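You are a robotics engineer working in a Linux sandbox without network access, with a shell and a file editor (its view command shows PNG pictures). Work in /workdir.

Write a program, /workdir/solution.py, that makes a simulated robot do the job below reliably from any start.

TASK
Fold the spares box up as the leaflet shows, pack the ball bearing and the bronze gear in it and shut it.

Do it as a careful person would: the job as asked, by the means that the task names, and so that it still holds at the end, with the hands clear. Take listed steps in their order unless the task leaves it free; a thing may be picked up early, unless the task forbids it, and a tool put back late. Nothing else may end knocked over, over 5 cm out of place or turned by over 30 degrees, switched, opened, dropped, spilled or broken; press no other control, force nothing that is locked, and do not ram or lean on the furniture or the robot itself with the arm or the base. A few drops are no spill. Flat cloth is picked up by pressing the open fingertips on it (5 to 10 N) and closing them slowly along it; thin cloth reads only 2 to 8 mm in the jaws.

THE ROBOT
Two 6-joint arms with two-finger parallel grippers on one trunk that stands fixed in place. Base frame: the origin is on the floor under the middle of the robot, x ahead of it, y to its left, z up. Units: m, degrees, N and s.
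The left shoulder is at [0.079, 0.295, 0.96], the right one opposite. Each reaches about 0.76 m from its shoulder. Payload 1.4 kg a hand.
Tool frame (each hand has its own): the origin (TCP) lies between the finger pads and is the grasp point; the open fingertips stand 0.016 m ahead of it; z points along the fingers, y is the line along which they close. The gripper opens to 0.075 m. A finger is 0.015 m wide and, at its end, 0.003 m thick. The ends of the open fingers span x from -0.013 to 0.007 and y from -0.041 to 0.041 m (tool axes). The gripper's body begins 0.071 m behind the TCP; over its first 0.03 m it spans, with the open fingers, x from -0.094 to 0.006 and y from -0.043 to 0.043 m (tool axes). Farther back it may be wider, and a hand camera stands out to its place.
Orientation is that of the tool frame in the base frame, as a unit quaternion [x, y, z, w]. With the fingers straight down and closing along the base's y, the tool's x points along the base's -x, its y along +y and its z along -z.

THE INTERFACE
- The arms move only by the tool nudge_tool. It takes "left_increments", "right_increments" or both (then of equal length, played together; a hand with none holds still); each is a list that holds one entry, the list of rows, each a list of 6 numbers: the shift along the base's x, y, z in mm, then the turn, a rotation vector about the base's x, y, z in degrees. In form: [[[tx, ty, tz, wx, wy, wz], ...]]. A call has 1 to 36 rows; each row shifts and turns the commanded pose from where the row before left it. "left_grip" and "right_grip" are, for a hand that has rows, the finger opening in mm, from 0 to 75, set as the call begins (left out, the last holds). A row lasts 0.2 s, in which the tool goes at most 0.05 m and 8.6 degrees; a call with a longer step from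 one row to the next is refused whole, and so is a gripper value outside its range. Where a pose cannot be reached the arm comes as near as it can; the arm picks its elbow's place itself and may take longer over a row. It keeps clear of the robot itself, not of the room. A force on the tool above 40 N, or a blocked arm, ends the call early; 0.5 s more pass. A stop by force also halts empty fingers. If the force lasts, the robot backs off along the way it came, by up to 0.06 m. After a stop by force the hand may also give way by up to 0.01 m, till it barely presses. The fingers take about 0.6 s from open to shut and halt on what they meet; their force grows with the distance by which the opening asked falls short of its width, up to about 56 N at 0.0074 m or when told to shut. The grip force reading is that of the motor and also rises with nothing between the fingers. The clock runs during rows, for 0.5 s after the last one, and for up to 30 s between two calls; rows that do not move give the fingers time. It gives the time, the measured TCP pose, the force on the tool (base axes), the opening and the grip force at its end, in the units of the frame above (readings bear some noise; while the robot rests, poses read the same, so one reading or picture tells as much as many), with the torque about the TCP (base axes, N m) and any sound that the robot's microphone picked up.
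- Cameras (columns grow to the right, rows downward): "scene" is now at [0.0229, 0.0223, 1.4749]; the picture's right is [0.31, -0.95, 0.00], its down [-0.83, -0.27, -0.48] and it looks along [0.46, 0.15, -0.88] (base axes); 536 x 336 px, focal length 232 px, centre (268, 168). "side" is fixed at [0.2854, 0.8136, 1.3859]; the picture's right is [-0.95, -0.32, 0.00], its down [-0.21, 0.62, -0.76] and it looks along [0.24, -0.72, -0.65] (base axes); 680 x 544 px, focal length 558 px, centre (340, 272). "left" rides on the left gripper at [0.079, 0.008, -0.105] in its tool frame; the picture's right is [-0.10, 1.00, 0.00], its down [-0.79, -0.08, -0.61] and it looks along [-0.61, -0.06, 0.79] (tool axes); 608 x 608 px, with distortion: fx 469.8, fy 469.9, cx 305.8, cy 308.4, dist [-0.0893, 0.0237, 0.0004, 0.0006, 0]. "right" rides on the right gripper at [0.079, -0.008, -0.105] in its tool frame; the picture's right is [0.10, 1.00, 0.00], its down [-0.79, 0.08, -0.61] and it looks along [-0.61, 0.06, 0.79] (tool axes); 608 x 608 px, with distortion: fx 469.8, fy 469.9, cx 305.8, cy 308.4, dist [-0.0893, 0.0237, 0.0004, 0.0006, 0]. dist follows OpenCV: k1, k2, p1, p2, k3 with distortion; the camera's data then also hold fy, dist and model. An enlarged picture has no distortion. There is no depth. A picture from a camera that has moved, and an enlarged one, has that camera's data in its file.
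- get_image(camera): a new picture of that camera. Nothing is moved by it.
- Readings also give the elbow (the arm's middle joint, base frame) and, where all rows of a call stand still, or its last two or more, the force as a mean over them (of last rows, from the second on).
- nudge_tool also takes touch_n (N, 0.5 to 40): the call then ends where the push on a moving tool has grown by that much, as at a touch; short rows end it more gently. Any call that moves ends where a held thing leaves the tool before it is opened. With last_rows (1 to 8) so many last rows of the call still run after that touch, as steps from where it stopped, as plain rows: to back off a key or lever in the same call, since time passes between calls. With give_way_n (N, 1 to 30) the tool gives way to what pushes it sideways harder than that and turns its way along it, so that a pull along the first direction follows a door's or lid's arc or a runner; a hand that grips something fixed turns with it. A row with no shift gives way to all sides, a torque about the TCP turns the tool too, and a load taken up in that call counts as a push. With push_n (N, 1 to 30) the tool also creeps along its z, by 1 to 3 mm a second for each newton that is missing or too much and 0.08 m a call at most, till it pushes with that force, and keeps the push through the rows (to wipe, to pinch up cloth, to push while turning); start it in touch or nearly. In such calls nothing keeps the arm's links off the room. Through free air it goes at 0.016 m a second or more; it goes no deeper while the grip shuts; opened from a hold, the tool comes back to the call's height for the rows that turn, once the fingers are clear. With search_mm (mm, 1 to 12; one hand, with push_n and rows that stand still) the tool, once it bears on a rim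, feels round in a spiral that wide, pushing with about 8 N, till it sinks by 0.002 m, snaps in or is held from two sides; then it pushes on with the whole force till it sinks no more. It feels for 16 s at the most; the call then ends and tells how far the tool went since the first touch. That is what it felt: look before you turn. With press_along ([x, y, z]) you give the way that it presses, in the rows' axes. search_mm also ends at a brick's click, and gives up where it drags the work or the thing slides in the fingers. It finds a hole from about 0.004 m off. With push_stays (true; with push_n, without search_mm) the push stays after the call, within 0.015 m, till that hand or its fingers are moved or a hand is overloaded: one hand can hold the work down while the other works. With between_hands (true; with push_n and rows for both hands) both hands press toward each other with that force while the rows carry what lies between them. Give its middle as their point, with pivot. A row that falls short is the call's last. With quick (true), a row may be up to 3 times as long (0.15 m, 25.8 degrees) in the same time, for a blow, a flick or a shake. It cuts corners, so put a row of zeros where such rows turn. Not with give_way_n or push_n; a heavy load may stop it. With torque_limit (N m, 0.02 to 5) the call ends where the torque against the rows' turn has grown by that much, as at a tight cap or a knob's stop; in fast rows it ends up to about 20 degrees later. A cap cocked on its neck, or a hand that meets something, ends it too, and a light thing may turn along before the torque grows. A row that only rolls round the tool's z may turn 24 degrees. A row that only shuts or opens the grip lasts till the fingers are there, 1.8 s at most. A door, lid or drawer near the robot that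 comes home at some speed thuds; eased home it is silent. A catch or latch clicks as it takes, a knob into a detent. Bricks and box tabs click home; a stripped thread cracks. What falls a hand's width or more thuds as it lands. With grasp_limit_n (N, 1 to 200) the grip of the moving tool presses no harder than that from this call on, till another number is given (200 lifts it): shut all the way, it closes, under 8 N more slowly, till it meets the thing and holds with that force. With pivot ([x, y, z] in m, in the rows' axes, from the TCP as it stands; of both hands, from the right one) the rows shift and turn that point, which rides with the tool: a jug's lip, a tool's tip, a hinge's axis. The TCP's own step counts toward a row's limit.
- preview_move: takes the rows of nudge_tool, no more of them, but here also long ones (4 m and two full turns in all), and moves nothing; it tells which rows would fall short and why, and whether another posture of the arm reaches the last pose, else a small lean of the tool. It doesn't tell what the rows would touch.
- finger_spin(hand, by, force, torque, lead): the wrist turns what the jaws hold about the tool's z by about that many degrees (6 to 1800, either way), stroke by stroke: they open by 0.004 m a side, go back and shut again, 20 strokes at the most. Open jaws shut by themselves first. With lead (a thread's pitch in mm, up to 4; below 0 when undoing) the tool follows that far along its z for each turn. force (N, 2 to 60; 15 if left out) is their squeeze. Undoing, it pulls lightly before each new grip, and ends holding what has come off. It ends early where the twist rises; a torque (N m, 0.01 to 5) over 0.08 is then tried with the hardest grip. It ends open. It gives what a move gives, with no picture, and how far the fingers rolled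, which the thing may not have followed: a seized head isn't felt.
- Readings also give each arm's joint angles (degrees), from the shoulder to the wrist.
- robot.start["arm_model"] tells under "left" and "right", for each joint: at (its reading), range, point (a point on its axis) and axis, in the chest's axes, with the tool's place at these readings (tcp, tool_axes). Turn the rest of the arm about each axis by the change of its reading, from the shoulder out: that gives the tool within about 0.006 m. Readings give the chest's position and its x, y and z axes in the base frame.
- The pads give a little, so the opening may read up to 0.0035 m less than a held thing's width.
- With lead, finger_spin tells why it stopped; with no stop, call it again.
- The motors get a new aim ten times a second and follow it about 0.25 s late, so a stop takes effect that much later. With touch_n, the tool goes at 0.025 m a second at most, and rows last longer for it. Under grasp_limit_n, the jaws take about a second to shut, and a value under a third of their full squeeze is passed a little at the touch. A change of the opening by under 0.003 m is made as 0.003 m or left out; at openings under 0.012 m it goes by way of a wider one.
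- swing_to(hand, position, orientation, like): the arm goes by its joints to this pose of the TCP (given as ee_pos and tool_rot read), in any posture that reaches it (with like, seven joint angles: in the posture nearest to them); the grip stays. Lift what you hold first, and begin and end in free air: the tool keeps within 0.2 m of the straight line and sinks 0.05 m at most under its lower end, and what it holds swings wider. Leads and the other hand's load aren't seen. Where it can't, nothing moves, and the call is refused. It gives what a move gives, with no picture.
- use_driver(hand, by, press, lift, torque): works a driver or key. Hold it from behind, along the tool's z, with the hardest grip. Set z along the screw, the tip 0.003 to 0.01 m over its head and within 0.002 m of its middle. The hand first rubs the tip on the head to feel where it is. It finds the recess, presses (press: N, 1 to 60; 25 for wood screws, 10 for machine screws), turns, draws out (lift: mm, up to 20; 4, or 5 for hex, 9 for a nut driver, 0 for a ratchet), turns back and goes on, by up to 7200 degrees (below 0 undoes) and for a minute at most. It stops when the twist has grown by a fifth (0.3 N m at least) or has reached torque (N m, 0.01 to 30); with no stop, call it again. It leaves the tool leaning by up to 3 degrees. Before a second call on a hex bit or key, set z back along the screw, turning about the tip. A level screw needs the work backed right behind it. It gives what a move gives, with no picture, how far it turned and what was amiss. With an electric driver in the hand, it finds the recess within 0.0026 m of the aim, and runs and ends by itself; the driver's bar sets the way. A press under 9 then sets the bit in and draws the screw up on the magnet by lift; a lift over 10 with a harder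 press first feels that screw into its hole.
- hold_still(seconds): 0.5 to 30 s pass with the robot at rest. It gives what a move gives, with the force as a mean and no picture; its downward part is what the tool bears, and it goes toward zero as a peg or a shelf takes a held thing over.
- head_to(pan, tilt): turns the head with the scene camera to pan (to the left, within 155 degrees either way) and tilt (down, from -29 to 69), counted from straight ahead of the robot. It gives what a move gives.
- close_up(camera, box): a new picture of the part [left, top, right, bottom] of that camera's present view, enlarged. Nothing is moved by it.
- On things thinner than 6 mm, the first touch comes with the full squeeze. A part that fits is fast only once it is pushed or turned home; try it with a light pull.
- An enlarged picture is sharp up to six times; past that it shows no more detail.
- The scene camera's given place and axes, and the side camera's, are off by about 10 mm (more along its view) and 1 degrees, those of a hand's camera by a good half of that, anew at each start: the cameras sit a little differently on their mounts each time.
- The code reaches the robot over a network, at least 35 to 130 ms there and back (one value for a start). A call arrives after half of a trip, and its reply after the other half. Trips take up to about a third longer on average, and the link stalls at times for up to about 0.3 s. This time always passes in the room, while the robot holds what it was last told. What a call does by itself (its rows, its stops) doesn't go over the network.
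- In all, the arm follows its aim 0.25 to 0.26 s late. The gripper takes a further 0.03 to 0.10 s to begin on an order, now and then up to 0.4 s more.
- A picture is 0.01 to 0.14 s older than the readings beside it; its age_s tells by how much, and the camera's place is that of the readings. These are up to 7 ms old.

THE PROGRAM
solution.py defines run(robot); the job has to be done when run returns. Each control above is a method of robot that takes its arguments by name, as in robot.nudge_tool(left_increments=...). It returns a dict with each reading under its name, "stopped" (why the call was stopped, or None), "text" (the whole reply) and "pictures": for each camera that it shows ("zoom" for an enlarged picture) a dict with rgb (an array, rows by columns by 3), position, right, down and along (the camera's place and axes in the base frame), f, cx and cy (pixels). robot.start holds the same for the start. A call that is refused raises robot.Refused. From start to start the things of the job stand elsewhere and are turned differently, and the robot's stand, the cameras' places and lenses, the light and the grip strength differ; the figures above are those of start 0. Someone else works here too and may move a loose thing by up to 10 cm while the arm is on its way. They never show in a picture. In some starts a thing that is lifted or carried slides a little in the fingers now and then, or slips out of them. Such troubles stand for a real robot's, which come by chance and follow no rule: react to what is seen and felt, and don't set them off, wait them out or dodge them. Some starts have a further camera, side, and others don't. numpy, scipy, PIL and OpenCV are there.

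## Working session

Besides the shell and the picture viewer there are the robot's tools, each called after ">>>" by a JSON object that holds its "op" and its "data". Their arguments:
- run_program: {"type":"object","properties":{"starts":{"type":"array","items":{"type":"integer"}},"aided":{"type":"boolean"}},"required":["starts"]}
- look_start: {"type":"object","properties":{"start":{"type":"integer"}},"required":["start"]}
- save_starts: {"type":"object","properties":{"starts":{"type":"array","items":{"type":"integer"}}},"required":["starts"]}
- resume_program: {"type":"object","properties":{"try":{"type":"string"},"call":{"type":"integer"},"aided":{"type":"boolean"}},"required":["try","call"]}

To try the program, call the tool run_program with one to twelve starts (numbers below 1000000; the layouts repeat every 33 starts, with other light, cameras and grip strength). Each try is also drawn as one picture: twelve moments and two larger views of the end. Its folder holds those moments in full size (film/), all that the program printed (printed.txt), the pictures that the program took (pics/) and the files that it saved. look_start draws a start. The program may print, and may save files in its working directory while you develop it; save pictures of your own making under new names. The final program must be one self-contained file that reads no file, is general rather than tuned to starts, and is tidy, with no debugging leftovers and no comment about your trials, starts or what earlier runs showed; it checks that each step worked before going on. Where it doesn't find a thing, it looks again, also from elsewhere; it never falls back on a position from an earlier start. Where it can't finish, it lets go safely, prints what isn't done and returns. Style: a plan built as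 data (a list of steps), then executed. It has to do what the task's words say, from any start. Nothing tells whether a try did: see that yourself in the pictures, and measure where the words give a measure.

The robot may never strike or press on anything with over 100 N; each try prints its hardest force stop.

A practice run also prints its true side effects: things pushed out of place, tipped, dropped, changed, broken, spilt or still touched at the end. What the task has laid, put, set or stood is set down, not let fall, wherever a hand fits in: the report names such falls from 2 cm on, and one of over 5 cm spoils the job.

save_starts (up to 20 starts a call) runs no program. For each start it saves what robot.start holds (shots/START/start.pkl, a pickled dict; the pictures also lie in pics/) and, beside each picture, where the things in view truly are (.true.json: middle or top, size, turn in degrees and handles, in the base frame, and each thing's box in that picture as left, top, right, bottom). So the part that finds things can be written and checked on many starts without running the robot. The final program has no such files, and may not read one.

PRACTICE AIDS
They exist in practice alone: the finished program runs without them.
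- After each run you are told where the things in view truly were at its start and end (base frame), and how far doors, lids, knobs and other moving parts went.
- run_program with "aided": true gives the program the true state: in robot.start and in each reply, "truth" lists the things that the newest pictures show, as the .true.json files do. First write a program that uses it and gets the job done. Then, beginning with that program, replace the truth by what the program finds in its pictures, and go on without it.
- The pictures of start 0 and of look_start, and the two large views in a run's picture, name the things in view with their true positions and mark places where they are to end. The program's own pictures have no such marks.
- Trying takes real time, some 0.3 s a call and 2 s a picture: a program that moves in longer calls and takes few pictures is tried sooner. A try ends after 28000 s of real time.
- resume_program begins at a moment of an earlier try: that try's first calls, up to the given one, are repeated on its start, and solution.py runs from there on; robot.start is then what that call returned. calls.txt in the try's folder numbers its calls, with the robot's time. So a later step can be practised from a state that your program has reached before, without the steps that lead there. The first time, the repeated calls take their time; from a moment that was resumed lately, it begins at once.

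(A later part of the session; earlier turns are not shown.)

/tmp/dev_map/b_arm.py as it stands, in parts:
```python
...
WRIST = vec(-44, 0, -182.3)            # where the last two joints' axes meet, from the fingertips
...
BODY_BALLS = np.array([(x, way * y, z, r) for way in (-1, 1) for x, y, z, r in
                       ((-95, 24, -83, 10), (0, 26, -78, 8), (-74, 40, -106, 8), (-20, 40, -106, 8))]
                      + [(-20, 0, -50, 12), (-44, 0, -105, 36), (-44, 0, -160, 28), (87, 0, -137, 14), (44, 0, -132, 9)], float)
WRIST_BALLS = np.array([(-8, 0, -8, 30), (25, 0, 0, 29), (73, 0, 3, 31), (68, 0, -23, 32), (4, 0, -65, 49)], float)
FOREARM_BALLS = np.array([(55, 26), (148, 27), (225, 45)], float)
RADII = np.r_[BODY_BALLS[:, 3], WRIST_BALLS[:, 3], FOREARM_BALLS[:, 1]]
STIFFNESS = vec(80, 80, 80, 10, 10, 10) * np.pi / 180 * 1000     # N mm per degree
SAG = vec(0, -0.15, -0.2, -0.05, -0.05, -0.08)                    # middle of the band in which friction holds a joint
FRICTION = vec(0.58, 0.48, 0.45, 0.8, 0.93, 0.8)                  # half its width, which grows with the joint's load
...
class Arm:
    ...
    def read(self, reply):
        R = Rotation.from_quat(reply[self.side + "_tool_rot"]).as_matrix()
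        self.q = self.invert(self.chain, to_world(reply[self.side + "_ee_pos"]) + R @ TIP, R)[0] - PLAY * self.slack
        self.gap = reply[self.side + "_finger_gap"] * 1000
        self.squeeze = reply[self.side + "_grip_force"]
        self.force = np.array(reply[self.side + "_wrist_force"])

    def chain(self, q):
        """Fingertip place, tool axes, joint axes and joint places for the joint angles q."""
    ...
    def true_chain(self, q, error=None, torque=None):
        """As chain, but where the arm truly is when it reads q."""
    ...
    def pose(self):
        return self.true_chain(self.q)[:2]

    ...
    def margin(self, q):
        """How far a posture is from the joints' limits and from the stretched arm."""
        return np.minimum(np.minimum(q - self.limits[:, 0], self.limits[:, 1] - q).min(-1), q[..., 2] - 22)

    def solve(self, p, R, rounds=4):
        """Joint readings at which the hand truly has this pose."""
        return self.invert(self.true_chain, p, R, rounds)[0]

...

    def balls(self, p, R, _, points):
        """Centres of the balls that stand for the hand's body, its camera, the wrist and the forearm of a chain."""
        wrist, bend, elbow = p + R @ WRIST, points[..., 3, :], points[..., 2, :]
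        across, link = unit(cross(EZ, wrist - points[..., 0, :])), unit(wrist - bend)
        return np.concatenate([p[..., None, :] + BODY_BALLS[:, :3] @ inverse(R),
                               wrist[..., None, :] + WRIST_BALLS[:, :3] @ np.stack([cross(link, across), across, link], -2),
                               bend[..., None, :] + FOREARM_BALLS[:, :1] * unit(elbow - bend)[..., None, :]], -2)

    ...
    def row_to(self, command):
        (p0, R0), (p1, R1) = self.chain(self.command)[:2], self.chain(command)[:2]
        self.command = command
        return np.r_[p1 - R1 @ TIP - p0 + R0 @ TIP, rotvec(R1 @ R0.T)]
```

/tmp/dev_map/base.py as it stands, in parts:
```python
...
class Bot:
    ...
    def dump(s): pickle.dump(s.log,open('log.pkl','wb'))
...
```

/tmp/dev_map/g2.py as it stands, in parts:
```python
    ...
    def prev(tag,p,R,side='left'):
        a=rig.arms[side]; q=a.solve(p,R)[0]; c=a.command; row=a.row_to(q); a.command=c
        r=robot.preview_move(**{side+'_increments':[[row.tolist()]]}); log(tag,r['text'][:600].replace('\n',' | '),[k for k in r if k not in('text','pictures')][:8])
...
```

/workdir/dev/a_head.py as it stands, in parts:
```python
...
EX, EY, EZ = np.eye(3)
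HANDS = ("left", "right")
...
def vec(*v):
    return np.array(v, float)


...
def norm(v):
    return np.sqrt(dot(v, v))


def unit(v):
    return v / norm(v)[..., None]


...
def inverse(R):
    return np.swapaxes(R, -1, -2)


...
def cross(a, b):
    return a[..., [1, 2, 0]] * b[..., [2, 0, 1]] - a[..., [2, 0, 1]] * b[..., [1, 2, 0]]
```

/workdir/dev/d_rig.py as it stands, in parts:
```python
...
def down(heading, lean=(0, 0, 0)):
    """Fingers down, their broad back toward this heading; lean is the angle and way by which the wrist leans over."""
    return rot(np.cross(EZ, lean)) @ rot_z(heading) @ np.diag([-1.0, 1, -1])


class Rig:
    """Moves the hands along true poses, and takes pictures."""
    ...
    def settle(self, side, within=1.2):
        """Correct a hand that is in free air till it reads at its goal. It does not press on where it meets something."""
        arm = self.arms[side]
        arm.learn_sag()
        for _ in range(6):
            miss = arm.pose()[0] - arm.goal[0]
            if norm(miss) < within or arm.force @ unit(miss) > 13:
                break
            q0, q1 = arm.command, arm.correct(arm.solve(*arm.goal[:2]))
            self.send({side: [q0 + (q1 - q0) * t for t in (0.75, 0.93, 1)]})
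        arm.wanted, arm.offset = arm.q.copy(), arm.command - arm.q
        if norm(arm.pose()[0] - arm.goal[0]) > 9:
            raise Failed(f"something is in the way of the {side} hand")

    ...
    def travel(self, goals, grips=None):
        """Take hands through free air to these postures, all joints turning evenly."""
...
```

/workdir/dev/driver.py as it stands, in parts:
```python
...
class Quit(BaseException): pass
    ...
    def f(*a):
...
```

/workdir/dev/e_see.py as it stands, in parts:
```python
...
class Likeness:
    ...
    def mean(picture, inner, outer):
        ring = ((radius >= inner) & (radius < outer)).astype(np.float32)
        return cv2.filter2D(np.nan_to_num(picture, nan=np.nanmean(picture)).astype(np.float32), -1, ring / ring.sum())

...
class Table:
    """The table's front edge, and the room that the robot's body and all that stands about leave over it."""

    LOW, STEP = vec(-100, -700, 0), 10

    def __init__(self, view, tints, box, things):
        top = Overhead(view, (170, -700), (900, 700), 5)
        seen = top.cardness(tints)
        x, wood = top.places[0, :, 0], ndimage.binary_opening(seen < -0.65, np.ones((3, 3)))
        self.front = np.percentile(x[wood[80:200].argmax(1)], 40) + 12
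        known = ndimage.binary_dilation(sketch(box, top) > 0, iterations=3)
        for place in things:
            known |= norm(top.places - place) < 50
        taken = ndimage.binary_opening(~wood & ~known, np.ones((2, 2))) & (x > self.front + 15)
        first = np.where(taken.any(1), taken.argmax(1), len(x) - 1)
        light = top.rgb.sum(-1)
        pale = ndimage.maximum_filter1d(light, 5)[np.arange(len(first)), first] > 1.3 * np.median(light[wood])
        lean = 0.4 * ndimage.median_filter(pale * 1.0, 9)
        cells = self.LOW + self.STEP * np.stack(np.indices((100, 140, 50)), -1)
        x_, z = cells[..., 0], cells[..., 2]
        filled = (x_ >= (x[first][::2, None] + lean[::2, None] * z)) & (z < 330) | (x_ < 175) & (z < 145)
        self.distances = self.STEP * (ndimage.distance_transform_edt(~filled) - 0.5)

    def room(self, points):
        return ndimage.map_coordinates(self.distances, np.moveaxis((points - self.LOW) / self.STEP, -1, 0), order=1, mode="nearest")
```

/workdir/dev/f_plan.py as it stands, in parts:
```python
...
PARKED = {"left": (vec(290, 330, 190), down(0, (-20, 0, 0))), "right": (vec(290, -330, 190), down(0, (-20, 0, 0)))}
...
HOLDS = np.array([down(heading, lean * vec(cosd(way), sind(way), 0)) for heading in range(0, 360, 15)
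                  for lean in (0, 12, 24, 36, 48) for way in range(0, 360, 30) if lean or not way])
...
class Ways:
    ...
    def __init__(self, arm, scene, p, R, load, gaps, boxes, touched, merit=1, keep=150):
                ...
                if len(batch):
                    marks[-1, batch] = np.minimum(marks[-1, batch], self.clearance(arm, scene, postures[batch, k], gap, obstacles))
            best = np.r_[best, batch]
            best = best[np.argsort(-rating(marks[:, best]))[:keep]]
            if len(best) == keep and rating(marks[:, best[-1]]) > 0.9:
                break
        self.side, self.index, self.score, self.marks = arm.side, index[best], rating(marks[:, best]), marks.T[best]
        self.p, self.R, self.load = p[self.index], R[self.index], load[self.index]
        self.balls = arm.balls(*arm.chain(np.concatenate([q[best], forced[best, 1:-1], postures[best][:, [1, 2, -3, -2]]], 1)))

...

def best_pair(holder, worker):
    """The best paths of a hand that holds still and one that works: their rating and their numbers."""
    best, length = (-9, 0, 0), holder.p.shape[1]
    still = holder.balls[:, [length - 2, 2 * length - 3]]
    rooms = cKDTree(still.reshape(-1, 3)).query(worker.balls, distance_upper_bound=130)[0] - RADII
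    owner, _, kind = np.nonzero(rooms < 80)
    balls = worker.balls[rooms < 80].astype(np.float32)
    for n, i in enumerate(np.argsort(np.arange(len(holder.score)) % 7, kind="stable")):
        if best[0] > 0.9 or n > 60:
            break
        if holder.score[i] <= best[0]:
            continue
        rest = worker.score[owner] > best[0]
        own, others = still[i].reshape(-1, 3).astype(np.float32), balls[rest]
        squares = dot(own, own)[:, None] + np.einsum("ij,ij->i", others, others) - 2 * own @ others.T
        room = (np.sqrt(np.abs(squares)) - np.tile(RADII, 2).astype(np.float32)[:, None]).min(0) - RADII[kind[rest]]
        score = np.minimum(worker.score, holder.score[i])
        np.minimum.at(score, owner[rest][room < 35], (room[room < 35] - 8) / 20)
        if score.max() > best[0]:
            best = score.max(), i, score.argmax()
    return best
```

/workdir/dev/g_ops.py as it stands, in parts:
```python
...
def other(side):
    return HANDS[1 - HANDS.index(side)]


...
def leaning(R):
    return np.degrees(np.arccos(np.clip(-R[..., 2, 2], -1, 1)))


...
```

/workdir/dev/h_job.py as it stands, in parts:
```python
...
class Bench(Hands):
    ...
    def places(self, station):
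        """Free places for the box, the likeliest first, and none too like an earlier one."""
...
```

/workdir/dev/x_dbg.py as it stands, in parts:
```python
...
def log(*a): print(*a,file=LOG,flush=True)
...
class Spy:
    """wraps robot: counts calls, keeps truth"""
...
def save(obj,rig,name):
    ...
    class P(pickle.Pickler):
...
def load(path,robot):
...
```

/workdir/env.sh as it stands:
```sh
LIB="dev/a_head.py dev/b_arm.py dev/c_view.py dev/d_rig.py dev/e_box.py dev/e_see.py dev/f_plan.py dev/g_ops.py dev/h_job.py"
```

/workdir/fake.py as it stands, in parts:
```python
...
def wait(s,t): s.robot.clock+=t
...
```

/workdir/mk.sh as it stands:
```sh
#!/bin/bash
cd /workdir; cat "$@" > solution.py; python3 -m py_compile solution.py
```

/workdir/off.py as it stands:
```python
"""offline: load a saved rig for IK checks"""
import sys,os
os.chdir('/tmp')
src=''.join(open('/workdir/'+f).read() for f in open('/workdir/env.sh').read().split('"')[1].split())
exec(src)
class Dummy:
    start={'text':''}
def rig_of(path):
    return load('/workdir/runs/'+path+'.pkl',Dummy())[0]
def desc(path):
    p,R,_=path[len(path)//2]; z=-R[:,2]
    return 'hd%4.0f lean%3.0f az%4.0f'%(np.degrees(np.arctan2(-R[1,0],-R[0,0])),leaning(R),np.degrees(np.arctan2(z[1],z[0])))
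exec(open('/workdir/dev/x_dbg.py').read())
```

```bash
cd /workdir; grep -n "other arm" -r runs/083_start2/log.txt runs/08*/printed.txt | cut -c1-400 | head; grep -rn "preview" dev*/*.py | head -5 | cut -c1-200
cat > dev/p1.py <<'EOF'
def run(robot):
    import random
    rig=Rig(Spy(robot)); rng=np.random.default_rng(int(abs(robot.start['left_ee_pos'][0])*1e4)); out=[]
    def park(*sides): rig.travel({s:rig.arms[s].solve(*PARKED[s]) for s in sides})
    park(*HANDS); t0=time.time()
    for trial in range(8):
        h=HANDS[trial%2]; w=other(h); H=rig.arms[h]; W=rig.arms[w]
        while True:
            R=HOLDS[rng.integers(len(HOLDS))]; p=vec(rng.uniform(350,450),rng.uniform(-80,80),70); q=H.solve(p,R)
            b=H.balls(*H.true_chain(q))
            if H.margin(q)>12 and leaning(R)<30 and (b[:,2]-RADII).min()>50 and b[:,0].max()<520 and b[:,0].min()>170: break
        rig.travel({h:q}); rig.wait(0.5); hb=H.balls(*H.chain(H.command)); n=0
        while n<22:
            R2=HOLDS[rng.integers(len(HOLDS))]; p2=p+vec(rng.uniform(-130,130),rng.uniform(-130,130),rng.uniform(-20,90)); q2=W.solve(p2,R2)
            if not W.margin(q2)>8: continue
            ts=np.linspace(0,1,200); qs=W.command+ts[:,None]*(q2-W.command); wb=W.balls(*W.chain(qs))
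            d=(norm(wb[:,:,None]-hb[None,None])-RADII[:,None]-RADII[None]); dm=d.min((1,2))
            if dm.min()>30 or dm[0]<90: continue
            k=dm.argmin() if dm.min()>-15 else np.argmax(dm<-15); i,j=np.unravel_index(d[k].argmin(),d[k].shape)
            if max(i,j)<13 and rng.random()<0.85: continue
            k0=np.argmax(dm<85); tt=np.r_[np.linspace(0,ts[k0],9)[1:],np.linspace(ts[k0],ts[k],27)[1:]]
            c0=W.command.copy(); Q=c0+tt[:,None]*(q2-c0); rows=[W.row_to(x).tolist() for x in Q]; W.command=c0
            try: r=robot.preview_move(**{w+'_increments':[rows]})
            except Exception as e: log('refused',e); n+=1; continue
            out.append((h,H.command.copy(),H.q.copy(),Q,r['text'])); n+=1
        park(h); log(trial,time.time()-t0)
    for a in rig.arms.values(): a.tips_seen=None
    save(rig,rig,'rig'); pickle.dump(out,open('prev.pkl','wb')); log(out[0][-1]); log(out[1][-1])
EOF
. ./env.sh; ./mk.sh $LIB dev/x_dbg.py dev/p1.py
```

```text
runs/083_start2/log.txt:130: 790 1899 w2441    TROUBLE a move was stopped: left hand out of reach, approached as far as the arm can: row 14 (row 14: the arm would meet the other arm; short by 0.014 m and 3.0 degrees) [('fold', 1433), ('enter', 1249), ('travel', 590)]
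runs/083_start2/log.txt:133: 803 1933 w2487    TROUBLE a move was stopped: left hand out of reach, approached as far as the arm can: row 15 (row 15: the arm would meet the other arm; short by 0.02 m and 4.0 degrees) [('fold', 1433), ('enter', 1249), ('travel', 590)]
runs/083_start2/printed.txt:2:Trouble: a move was stopped: left hand out of reach, approached as far as the arm can: row 14 (row 14: the arm would meet the other arm; short by 0.014 m and 3.0 degrees)
runs/083_start2/printed.txt:3:Trouble: a move was stopped: left hand out of reach, approached as far as the arm can: row 15 (row 15: the arm would meet the other arm; short by 0.02 m and 4.0 degrees)
dev/g2.py:7:        r=robot.preview_move(**{side+'_increments':[[row.tolist()]]}); log(tag,r['text'][:600].replace('\n',' | '),[k for k in r if k not in('text','pictures')][:8])
dev/g3.py:22:        r=robot.preview_move(left_increments=[rows(A,[q1,q1,ql])],right_increments=[rows(Bq,[Bq.command,qr,qr])]); t=r['text']
dev/h1.py:11:        t=robot.preview_move(**{h+'_increments':[rows(A,[qs[0],qs[0],qs[-1]])]})['text']
dev_old1/g2.py:7:        r=robot.preview_move(**{side+'_increments':[[row.tolist()]]}); log(tag,r['text'][:600].replace('\n',' | '),[k for k in r if k not in('text','pictures')][:8])
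dev_old1/g3.py:22:        r=robot.preview_move(left_increments=[rows(A,[q1,q1,ql])],right_increments=[rows(Bq,[Bq.command,qr,qr])]); t=r['text']
```

>>> {"op": "run_program", "data": {"starts": [2,6]}}

```text
start 2: the program ran to its end; ended at 100 s after 201 calls; force stops 0; side effects: none; picture: runs/088_start2/film.png
truly, at the start (base frame, m): spares box middle [0.451, 0.113, 0.741], turned 157.0 degrees; ball bearing middle [0.448, -0.307, 0.749], turned -127.0 degrees; spares box inside top [0.451, 0.111, 0.743], turned 157.0 degrees; bronze gear middle [0.318, -0.186, 0.748], turned -140.0 degrees; priming bung middle [0.28, 0.605, 0.756], turned -90.0 degrees; black thumb nut middle [0.345, 0.573, 0.747], turned -90.0 degrees; pump vane middle [0.415, 0.568, 0.758], turned 0.0 degrees; black thumb nut middle [0.345, 0.635, 0.747], turned -90.0 degrees; pump vane middle [0.415, 0.61, 0.758], turned 0.0 degrees; spares box right front ear middle [0.399, 0.245, 0.741], turned to 0.0 degrees (shut 90.0, open 0.0); pump vane middle [0.49, 0.568, 0.758], turned 0.0 degrees; pump vane middle [0.415, 0.652, 0.758], turned 0.0 degrees; spares box lid flap middle [0.343, -0.148, 0.742], turned to -0.4 degrees (shut 90.0, open 0.0); pump vane middle [0.49, 0.652, 0.758], turned 0.0 degrees; spares box inner wall middle [0.509, 0.252, 0.741], turned to 0.0 degrees (shut 90.0, open 0.0); spares box right side middle [0.36, 0.151, 0.741], turned to -0.0 degrees (shut 90.0, open 0.0)
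truly, at the end (base frame, m): spares box middle [0.451, 0.113, 0.741], turned 157.0 degrees; ball bearing middle [0.448, -0.307, 0.749], turned -127.0 degrees; spares box inside top [0.451, 0.111, 0.743], turned 157.0 degrees; bronze gear middle [0.318, -0.186, 0.748], turned -140.0 degrees; spares box right front ear middle [0.399, 0.245, 0.741], turned to 0.0 degrees (shut 90.0, open 0.0); spares box lid flap middle [0.343, -0.148, 0.742], turned to -0.4 degrees (shut 90.0, open 0.0); spares box right side middle [0.36, 0.151, 0.741], turned to -0.0 degrees (shut 90.0, open 0.0); spares box wall top middle [0.499, 0.228, 0.741], turned to 0.0 degrees (shut 90.0, open 0.0); spares box inner wall middle [0.509, 0.252, 0.741], turned to 0.0 degrees (shut 90.0, open 0.0); spares box front wall middle [0.489, 0.204, 0.741], turned to 0.0 degrees (shut 90.0, open 0.0); black thumb nut middle [0.345, 0.573, 0.747], turned -90.0 degrees; pump vane middle [0.415, 0.568, 0.758], turned 0.0 degrees; priming bung middle [0.28, 0.605, 0.756], turned -90.0 degrees; spares box right back ear middle [0.322, 0.059, 0.741], turned to 0.0 degrees (shut 90.0, open 0.0); spares box lid middle [0.377, -0.066, 0.742], turned to 0.1 degrees (shut 90.0, open 0.0); spares box left lid wing middle [0.458, -0.103, 0.742], turned to -0.0 degrees (shut 90.0, open 0.0)
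truly, parts that move: spares box right front ear turns from 90 (shut) to 0 (open) degrees: 0 at the start, 0 to 0 on the way, 0 at the end; spares box lid flap turns from 90 (shut) to 0 (open) degrees: -0.4 at the start, -0.4 to -0.4 on the way, -0.4 at the end; spares box inner wall turns from 90 (shut) to 0 (open) degrees: 0 at the start, 0 to 0 on the way, 0 at the end; spares box right side turns from 90 (shut) to 0 (open) degrees: -0 at the start, -0 to -0 on the way, -0 at the end; spares box wall top turns from 90 (shut) to 0 (open) degrees: 0 at the start, 0 to 0 on the way, 0 at the end; spares box front wall turns from 90 (shut) to 0 (open) degrees: 0 at the start, 0 to 0 on the way, 0 at the end; spares box right back ear turns from 90 (shut) to 0 (open) degrees: 0 at the start, 0 to 0 on the way, 0 at the end; spares box lid turns from 90 (shut) to 0 (open) degrees: 0.1 at the start, 0.1 to 0.1 on the way, 0.1 at the end

start 6: the program ran to its end; ended at 103 s after 203 calls; force stops 0; side effects: none; picture: runs/088_start6/film.png
truly, at the start (base frame, m): spares box middle [0.448, 0.044, 0.741], turned -16.0 degrees; ball bearing middle [0.58, -0.178, 0.749], turned -97.0 degrees; spares box inside top [0.449, 0.046, 0.743], turned -16.0 degrees; bronze gear middle [0.361, -0.182, 0.748], turned 30.0 degrees; spares box left side middle [0.353, 0.072, 0.741], turned to 0.0 degrees (shut 90.0, open 0.0); spares box left back ear middle [0.382, 0.167, 0.741], turned to 0.0 degrees (shut 90.0, open 0.0); spares box inner wall middle [0.406, -0.101, 0.741], turned to 0.0 degrees (shut 90.0, open 0.0); spares box left front ear middle [0.325, -0.026, 0.741], turned to -0.0 degrees (shut 90.0, open 0.0); spares box wall top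 middle [0.413, -0.076, 0.741], turned to -0.0 degrees (shut 90.0, open 0.0); spares box front wall middle [0.42, -0.051, 0.741], turned to -0.0 degrees (shut 90.0, open 0.0); spares box back wall middle [0.477, 0.139, 0.741], turned to -0.0 degrees (shut 90.0, open 0.0); spares box left lid wing middle [0.419, 0.257, 0.741], turned to 0.0 degrees (shut 90.0, open 0.0); spares box right front ear middle [0.515, -0.082, 0.741], turned to -0.0 degrees (shut 90.0, open 0.0); spares box lid middle [0.503, 0.229, 0.741], turned to 0.0 degrees (shut 90.0, open 0.0); spares box right side middle [0.544, 0.016, 0.741], turned to 0.0 degrees (shut 90.0, open 0.0); spares box right back ear middle [0.571, 0.111, 0.741], turned to 0.0 degrees (shut 90.0, open 0.0)
truly, at the end (base frame, m): spares box middle [0.448, 0.044, 0.741], turned -16.0 degrees; ball bearing middle [0.58, -0.178, 0.749], turned -97.0 degrees; spares box inside top [0.449, 0.046, 0.743], turned -16.0 degrees; bronze gear middle [0.361, -0.182, 0.748], turned 30.0 degrees; spares box left lid wing middle [0.419, 0.257, 0.741], turned to 0.0 degrees (shut 90.0, open 0.0); spares box left back ear middle [0.382, 0.167, 0.741], turned to 0.0 degrees (shut 90.0, open 0.0); spares box lid middle [0.503, 0.229, 0.741], turned to 0.0 degrees (shut 90.0, open 0.0); spares box lid flap middle [0.529, 0.315, 0.741], turned to 0.0 degrees (shut 90.0, open 0.0); spares box left side middle [0.353, 0.072, 0.741], turned to 0.0 degrees (shut 90.0, open 0.0); spares box inner wall middle [0.406, -0.101, 0.741], turned to 0.0 degrees (shut 90.0, open 0.0); priming bung middle [0.33, 0.605, 0.756], turned -90.0 degrees; spares box back wall middle [0.477, 0.139, 0.741], turned to -0.0 degrees (shut 90.0, open 0.0); spares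 box wall top middle [0.413, -0.076, 0.741], turned to -0.0 degrees (shut 90.0, open 0.0); spares box left front ear middle [0.325, -0.026, 0.741], turned to -0.0 degrees (shut 90.0, open 0.0); spares box front wall middle [0.42, -0.051, 0.741], turned to -0.0 degrees (shut 90.0, open 0.0); black thumb nut middle [0.395, 0.635, 0.747], turned -90.0 degrees
truly, parts that move: spares box left side turns from 90 (shut) to 0 (open) degrees: 0 at the start, 0 to 0 on the way, 0 at the end; spares box left back ear turns from 90 (shut) to 0 (open) degrees: 0 at the start, 0 to 0 on the way, 0 at the end; spares box inner wall turns from 90 (shut) to 0 (open) degrees: 0 at the start, 0 to 0 on the way, 0 at the end; spares box left front ear turns from 90 (shut) to 0 (open) degrees: -0 at the start, -0 to -0 on the way, -0 at the end; spares box wall top turns from 90 (shut) to 0 (open) degrees: -0 at the start, -0 to -0 on the way, -0 at the end; spares box front wall turns from 90 (shut) to 0 (open) degrees: -0 at the start, -0 to -0 on the way, -0 at the end; spares box back wall turns from 90 (shut) to 0 (open) degrees: -0 at the start, -0 to -0 on the way, -0 at the end; spares box left lid wing turns from 90 (shut) to 0 (open) degrees: 0 at the start, 0 to 0 on the way, 0 at the end
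```

```bash
cd /workdir; ./L 40
```

```text
/workdir/runs/088_start6
0 14.4316725730896
1 29.44775104522705
2 52.06472682952881
3 68.27692985534668
4 87.78820776939392
5 103.09897041320801
6 121.0289695262909
7 134.9002070426941
right hand would fall short: row 23, 24, 25, 26, 27, 28, 29, 30, 31, 32, 33, 34 (row 23: the arm would meet the other arm; short by 0.004 m and 0.0 degrees; no clear posture reaches the last pose from here)
right hand would fall short: row 31, 32, 33, 34 (row 31: the arm would meet the other arm; short by 0.004 m and 1.0 degrees; no clear posture reaches the last pose from here; it does with the tool turned by [14.0, -1.0, 6.0] degrees about the base axes)
```

```bash
cd /workdir; cat > an31.py <<'EOF'
exec(open('/workdir/off.py').read())
import re
D=[]
for run in ('088_start2','088_start6'):
    rig=rig_of(run+'/rig'); out=pickle.load(open(f'/workdir/runs/{run}/prev.pkl','rb'))
    for h,hc,hq,Q,text in out:
        H,W=rig.arms[h],rig.arms[other(h)]
        m=re.search(r'row (\d+): the arm would meet the other arm',text)
        hb=H.balls(*H.chain(hc)); wb=W.balls(*W.chain(Q)); d=norm(wb[:,:,None]-hb[None,None])-RADII[:,None]-RADII[None]
        if m:
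            k=int(m[1])-1; i,j=np.unravel_index(d[k].argmin(),d[k].shape); D.append((d[k].min(),i,j,1,k,H.chain(hc),W.chain(Q[k]),W.chain(Q[k-1]),d[k],d[k-1]))
        elif 'short' not in text: k=d.min((1,2)).argmin(); i,j=np.unravel_index(d[k].argmin(),d[k].shape); D.append((d[k].min(),i,j,0,k,H.chain(hc),W.chain(Q[k]),W.chain(Q[k]),d[k],d[k]))
        else: pass
pickle.dump(D,open('/tmp/D.pkl','wb'))
print(len(D),sum(x[3] for x in D))
for x in sorted([x for x in D if x[3]],key=lambda x:-x[0])[:45]: print('%.0f'%x[0],x[1:5],end='; ')
print(); print(np.percentile([x[0] for x in D if x[3]],[5,25,50,75,90,95]))
EOF
python3 an31.py
```

```text
352 314
40 (np.int64(1), np.int64(15), 1, 19); 39 (np.int64(1), np.int64(16), 1, 18); 38 (np.int64(1), np.int64(15), 1, 19); 36 (np.int64(5), np.int64(15), 1, 19); 36 (np.int64(9), np.int64(16), 1, 21); 34 (np.int64(9), np.int64(16), 1, 21); 33 (np.int64(3), np.int64(17), 1, 20); 33 (np.int64(3), np.int64(16), 1, 21); 33 (np.int64(6), np.int64(16), 1, 20); 32 (np.int64(8), np.int64(6), 1, 17); 32 (np.int64(5), np.int64(16), 1, 21); 32 (np.int64(3), np.int64(15), 1, 20); 32 (np.int64(7), np.int64(15), 1, 19); 32 (np.int64(4), np.int64(16), 1, 20); 32 (np.int64(5), np.int64(6), 1, 20); 31 (np.int64(0), np.int64(15), 1, 21); 31 (np.int64(3), np.int64(16), 1, 20); 31 (np.int64(4), np.int64(15), 1, 21); 31 (np.int64(2), np.int64(16), 1, 21); 31 (np.int64(2), np.int64(15), 1, 21); 31 (np.int64(6), np.int64(16), 1, 21); 31 (np.int64(2), np.int64(15), 1, 21); 30 (np.int64(6), np.int64(16), 1, 21); 30 (np.int64(3), np.int64(16), 1, 22); 29 (np.int64(6), np.int64(16), 1, 21); 29 (np.int64(5), np.int64(15), 1, 22); 29 (np.int64(2), np.int64(16), 1, 21); 29 (np.int64(6), np.int64(15), 1, 17); 29 (np.int64(3), np.int64(16), 1, 19); 29 (np.int64(3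), np.int64(15), 1, 16); 29 (np.int64(9), np.int64(16), 1, 17); 28 (np.int64(3), np.int64(15), 1, 22); 28 (np.int64(7), np.int64(16), 1, 22); 28 (np.int64(3), np.int64(16), 1, 21); 28 (np.int64(2), np.int64(16), 1, 22); 28 (np.int64(7), np.int64(16), 1, 22); 27 (np.int64(7), np.int64(16), 1, 22); 27 (np.int64(7), np.int64(16), 1, 21); 27 (np.int64(0), np.int64(15), 1, 22); 27 (np.int64(0), np.int64(16), 1, 24); 27 (np.int64(4), np.int64(15), 1, 22); 27 (np.int64(5), np.int64(16), 1, 23); 27 (np.int64(2), np.int64(16), 1, 23); 27 (np.int64(7), np.int64(16), 1, 22); 27 (np.int64(6), np.int64(16), 1, 22); 
[-12.4  -4.7   8.2  21.9  28.3  31.2]
```

```bash
cd /workdir; cat > an32.py <<'EOF'
exec(open('/workdir/off.py').read())
D=pickle.load(open('/tmp/D.pkl','rb')); rig=rig_of('088_start2/rig'); A=rig.arms['left']
def frames(ch):
    p,R,_,points=ch; wrist,bend,elbow=p+R@WRIST,points[3],points[2]
    across,link=unit(cross(EZ,wrist-points[0])),unit(wrist-bend); f=unit(elbow-bend)
    return [(p,R),(wrist,np.stack([cross(link,across),across,link],1)),(bend,np.stack([cross(f,across),across,f],1))]
hit=np.array([x[3] for x in D])
def pack(k): F=[frames(x[k]) for x in D]; return np.array([[f[0] for f in x] for x in F]),np.array([[f[1] for f in x] for x in F])
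H,W1,W0=pack(5),pack(6),pack(7)
def dist(B,own,H,W):
    c=[P[:,own]+np.einsum('nbij,bj->nbi',R[:,own],B[:,:3]) for P,R in (H,W)]
    return norm(c[0][:,:,None]-c[1][:,None])-B[:,3][:,None]-B[:,3][None]
def res(x,own,B0,w):
    B=x.reshape(-1,4); d1=dist(B,own,H,W1).min((1,2)); d0=dist(B,own,H,W0).min((1,2))
    return np.r_[np.where(hit,np.maximum(d1,0),0),np.minimum(d0,0),((B-B0)*w).ravel()]
B0=np.r_[BODY_BALLS,WRIST_BALLS,[(0,0,a,r) for a,r in FOREARM_BALLS]]; own=np.array([0]*13+[1]*5+[2]*3)
for w in (vec(1,1,1,.02),vec(.03,.03,.03,.02)):
    r=least_squares(res,B0.ravel(),args=(own,B0,w),max_nfev=40); B=r.x.reshape(-1,4)
    d1=dist(B,own,H,W1).min((1,2)); d0=dist(B,own,H,W0).min((1,2))
    print(np.c_[own,B0,B].round()); print('hit side',np.percentile(d1[hit==1],[50,90,97,100]),'free side',np.percentile(d0,[0,3,10,50]))
    d=dist(B,own,H,W1); ij=[np.unravel_index(x.argmin(),x.shape) for x in d[hit==1]]; print(np.bincount(np.ravel(ij),minlength=21))
pickle.dump(B,open('/tmp/B.pkl','wb'))
L,R_=rig.arms['left'],rig.arms['right']
ql,qr=vec(59,11,124,21,100,-35),vec(37,54,75,43,66,-79)
F=[frames(a.chain(q)) for a,q in((L,ql),(R_,qr))]; P=[(np.array([[f[0] for f in x]]),np.array([[f[1] for f in x]])) for x in F]
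for b in (B0,B):
    d=dist(b,own,*P)[0]; print(d.min(),np.unravel_index(d.argmin(),d.shape))
print(L.chain(ql)[3].round(),R_.chain(qr)[3].round())
EOF
python3 an32.py
```

```text
[[   0.  -95.  -24.  -83.   10.  -92.  -46.  -79.    9.]
 [   0.    0.  -26.  -78.    8.  -13.  -45.  -78.   22.]
 [   0.  -74.  -40. -106.    8.  -58.  -51.  -94.   16.]
 [   0.  -20.  -40. -106.    8.  -19.  -40. -105.    5.]
 [   0.  -95.   24.  -83.   10.  -91.   24.  -84.    3.]
 [   0.    0.   26.  -78.    8.   -5.   42.  -74.   21.]
 [   0.  -74.   40. -106.    8.  -80.   54.  -78.   12.]
 [   0.  -20.   40. -106.    8.  -23.   47.  -90.   18.]
 [   0.  -20.    0.  -50.   12.  -21.    0.  -50.   -1.]
 [   0.  -44.    0. -105.   36.  -45.    1. -105.   18.]
 [   0.  -44.    0. -160.   28.  -54.   -6. -163.   33.]
 [   0.   87.    0. -137.   14.   92.   -4. -135.    4.]
 [   0.   44.    0. -132.    9.   44.   -0. -132.   -5.]
 [   1.   -8.    0.   -8.   30.   -8.   -0.   -8.   30.]
 [   1.   25.    0.    0.   29.   24.    0.   -3.   33.]
 [   1.   73.    0.    3.   31.   75.   -4.    6.   27.]
 [   1.   68.    0.  -23.   32.   63.    0.  -19.   39.]
 [   1.    4.    0.  -65.   49.   -2.   -2.  -65.   50.]
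 [   2.    0.    0.   55.   26.    0.    0.   55.   26.]
 [   2.    0.    0.  148.   27.    0.    0.  148.   24.]
 [   2.    0.    0.  225.   45.    0.    0.  225.   35.]]
hit side [-1.3  4.6  7.9 16.6] free side [-24.3  -8.9  -3.9   2.4]
[ 47  35  34   0  17  22  73  20   1   0  14  15   2   0   7  90 205  45   0   0   1]
[[   0.  -95.  -24.  -83.   10.  -98.  -50.  -71.    5.]
 [   0.    0.  -26.  -78.    8.    1.  -59.  -56.    7.]
 [   0.  -74.  -40. -106.    8.  -62.  -64.  -79.    7.]
 [   0.  -20.  -40. -106.    8.  -25.  -70.  -78.    2.]
 [   0.  -95.   24.  -83.   10.  -94.   23.  -83.    7.]
 [   0.    0.   26.  -78.    8.    8.   45.  -61.   10.]
 [   0.  -74.   40. -106.    8.  -65.   26.  -74.   17.]
 [   0.  -20.   40. -106.    8.  -17.   60.  -77.   12.]
 [   0.  -20.    0.  -50.   12. -121.    8.   34.  -26.]
 [   0.  -44.    0. -105.   36.  -80.   55.  -70.   13.]
 [   0.  -44.    0. -160.   28.  -63.  -18. -155.   24.]
 [   0.   87.    0. -137.   14.   86.   -3. -124.    6.]
 [   0.   44.    0. -132.    9.   35.  -11. -126.    1.]
 [   1.   -8.    0.   -8.   30.   -5.    3.   -8.   36.]
 [   1.   25.    0.    0.   29.   27.    1.    8.   26.]
 [   1.   73.    0.    3.   31.   75.   -3.   20.   23.]
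 [   1.   68.    0.  -23.   32.   68.    1.  -13.   33.]
 [   1.    4.    0.  -65.   49.    0.   -2.  -61.   49.]
 [   2.    0.    0.   55.   26.    2.    1.   55.   32.]
 [   2.    0.    0.  148.   27.   -1.   -1.  148.   24.]
 [   2.    0.    0.  225.   45.   -0.   -4.  225.   43.]]
hit side [-1.7  4.3  6.8 11.9] free side [-14.8  -5.9  -3.6   1.5]
[ 36  19  29  18  23   6   4  36   0  69  15  19   2   7   5 100 189  50   0   0   1]
42.19707581369518 (np.int64(15), np.int64(19))
49.86500579643246 (np.int64(15), np.int64(19))
[[ 60. 300. 179.]
 [ 70. 283. 220.]
 [ 96. 240. 479.]
 [207.  55. 348.]
 [241.  -2. 297.]
 [235.  20. 249.]] [[  60. -300.  179.]
 [  76. -288.  220.]
 [ 247. -159.  375.]
 [ 429.  -22.  268.]
 [ 468.    8.  200.]
 [ 432.   -2.  162.]]
```

```bash
cd /workdir; cp -r dev dev_old4; python3 - <<'EOF'
import re
def sub(f,a,b,n=1):
    s=open('dev/'+f).read(); assert s.count(a)>=1,(f,a); assert n!=1 or s.count(a)==1,(f,a,s.count(a)); open('dev/'+f,'w').write(s.replace(a,b))
# balls
sub('b_arm.py','''RADII = np.r_[BODY_BALLS[:, 3], WRIST_BALLS[:, 3], FOREARM_BALLS[:, 1]]
''','''RADII = np.r_[BODY_BALLS[:, 3], WRIST_BALLS[:, 3], FOREARM_BALLS[:, 1]]
WIDE_RADII = RADII + np.r_[np.zeros(len(RADII) - 3), 20, 30, 25]  # the robot keeps farther from its own forearms
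''')
sub('b_arm.py','''    def balls(self, p, R, _, points):''','''    def balls(self, p, R, _, points, gap=0):''')
sub('b_arm.py','''        return np.concatenate([p[..., None, :] + BODY_BALLS[:, :3] @ inverse(R),''','''        body = BODY_BALLS[:, :3] + np.sign(BODY_BALLS[:, :3]) * EY * gap / 3
        return np.concatenate([p[..., None, :] + body @ inverse(R),''')
sub('f_plan.py','''postures[best][:, [1, 2, -3, -2]]], 1)))''','''postures[best][:, [1, 2, -3, -2]]], 1)), gaps.max())''')
s=open('dev/f_plan.py').read(); i=s.index('def best_pair'); s=s[:i]+s[i:].replace('RADII','WIDE_RADII').replace('distance_upper_bound=130','distance_upper_bound=175').replace('rooms < 80','rooms < 105'); open('dev/f_plan.py','w').write(s)
# settle
sub('d_rig.py','''        for _ in range(6):
            miss = arm.pose()[0] - arm.goal[0]
            if norm(miss) < within or arm.force @ unit(miss) > 13:
                break
''','''        before = np.inf
        for _ in range(6):
            miss = arm.pose()[0] - arm.goal[0]
            if norm(miss) < within or (arm.force @ unit(miss) > 13 and norm(miss) > before - 1):
                break
            before = norm(miss)
''')
# table end
sub('e_see.py','''        cells = self.LOW + self.STEP * np.stack(np.indices((100, 140, 50)), -1)
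        x_, z = cells[..., 0], cells[..., 2]
        filled = (x_ >= (x[first][::2, None].T + lean[::2, None] * z))''' if False else '''        x_, z = cells[..., 0], cells[..., 2]
''','''        beyond = taken[:, (x > self.front + 15) & (x < self.front + 200)].mean(1) > 0.8
        self.end = top.places[np.flatnonzero(np.r_[True, beyond[1:70]])[-1], 0, 1]
        x_, y, z = np.moveaxis(cells, -1, 0)
''')
sub('e_see.py',''' | (x_ < 175) & (z < 145)
''',''' | (x_ < 175) & (z < 145) | (y < self.end)
''')
sub('e_see.py','''"""The table's front edge, and the room''','''"""The table's front edge and right end, and the room''')
EOF
sed -n '/^class Table/,$p' dev/e_see.py
cat > /tmp/t1.py <<'EOF'
exec(open('/workdir/off.py').read())
rig=rig_of('088_start2/rig'); A=rig.arms['right']
for p,h,l in (((240,-430,190),-25,20),((290,-330,190),0,20),((280,-335,270),0,35),((260,-340,270),0,35),((250,-340,250),0,30),((240,-350,250),0,30),((230,-340,230),0,25)):
    q=A.solve(vec(*p),down(h,(-l,0,0))); b=A.balls(*A.chain(q),75); eye=vec(23,22,735); sh=eye+(b-eye)*735/(735-b[:,2:])
    print(p,q.round(),'margin %.0f'%A.margin(q),'ymin %.0f'%(b[:,1]-RADII).min(),'shadow max y %.0f'%(sh[:,1]+RADII*735/(735-b[:,2])).max(),'tip',(eye+(vec(*p)+[0,40,0]-eye)*735/(735-p[2])).round())
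EOF
python3 /tmp/t1.py
```

```text
class Table:
    """The table's front edge and right end, and the room that the robot's body and all that stands about leave over it."""

    LOW, STEP = vec(-100, -700, 0), 10

    def __init__(self, view, tints, box, things):
        top = Overhead(view, (170, -700), (900, 700), 5)
        seen = top.cardness(tints)
        x, wood = top.places[0, :, 0], ndimage.binary_opening(seen < -0.65, np.ones((3, 3)))
        self.front = np.percentile(x[wood[80:200].argmax(1)], 40) + 12
        known = ndimage.binary_dilation(sketch(box, top) > 0, iterations=3)
        for place in things:
            known |= norm(top.places - place) < 50
        taken = ndimage.binary_opening(~wood & ~known, np.ones((2, 2))) & (x > self.front + 15)
        first = np.where(taken.any(1), taken.argmax(1), len(x) - 1)
        light = top.rgb.sum(-1)
        pale = ndimage.maximum_filter1d(light, 5)[np.arange(len(first)), first] > 1.3 * np.median(light[wood])
        lean = 0.4 * ndimage.median_filter(pale * 1.0, 9)
        cells = self.LOW + self.STEP * np.stack(np.indices((100, 140, 50)), -1)
        beyond = taken[:, (x > self.front + 15) & (x < self.front + 200)].mean(1) > 0.8
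        self.end = top.places[np.flatnonzero(np.r_[True, beyond[1:70]])[-1], 0, 1]
        x_, y, z = np.moveaxis(cells, -1, 0)
        filled = (x_ >= (x[first][::2, None] + lean[::2, None] * z)) & (z < 330) | (x_ < 175) & (z < 145) | (y < self.end)
        self.distances = self.STEP * (ndimage.distance_transform_edt(~filled) - 0.5)

    def room(self, points):
        return ndimage.map_coordinates(self.distances, np.moveaxis((points - self.LOW) / self.STEP, -1, 0), order=1, mode="nearest")
(240, -430, 190) [-43. -15. 126.  55.  77. -16.] margin 33 ymin -530 shadow max y -609 tip [ 316. -534.    0.]
(290, -330, 190) [ -8. -17. 127.  50.  87.  -8.] margin 38 ymin -403 shadow max y -434 tip [ 383. -399.    0.]
(280, -335, 270) [-13. -33. 122.  57.  83. -10.] margin 31 ymin -408 shadow max y -525 tip [ 429. -479.    0.]
(260, -340, 270) [-16. -37. 123.  60.  81. -14.] margin 28 ymin -413 shadow max y -535 tip [ 398. -487.    0.]
(250, -340, 250) [-16. -35. 125.  61.  82. -14.] margin 27 ymin -413 shadow max y -513 tip [ 367. -466.    0.]
(240, -350, 250) [-21. -37. 126.  63.  80. -18.] margin 25 ymin -424 shadow max y -531 tip [ 352. -481.    0.]
(230, -340, 230) [-16. -36. 129.  63.  83. -15.] margin 25 ymin -414 shadow max y -492 tip [ 324. -447.    0.]
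```

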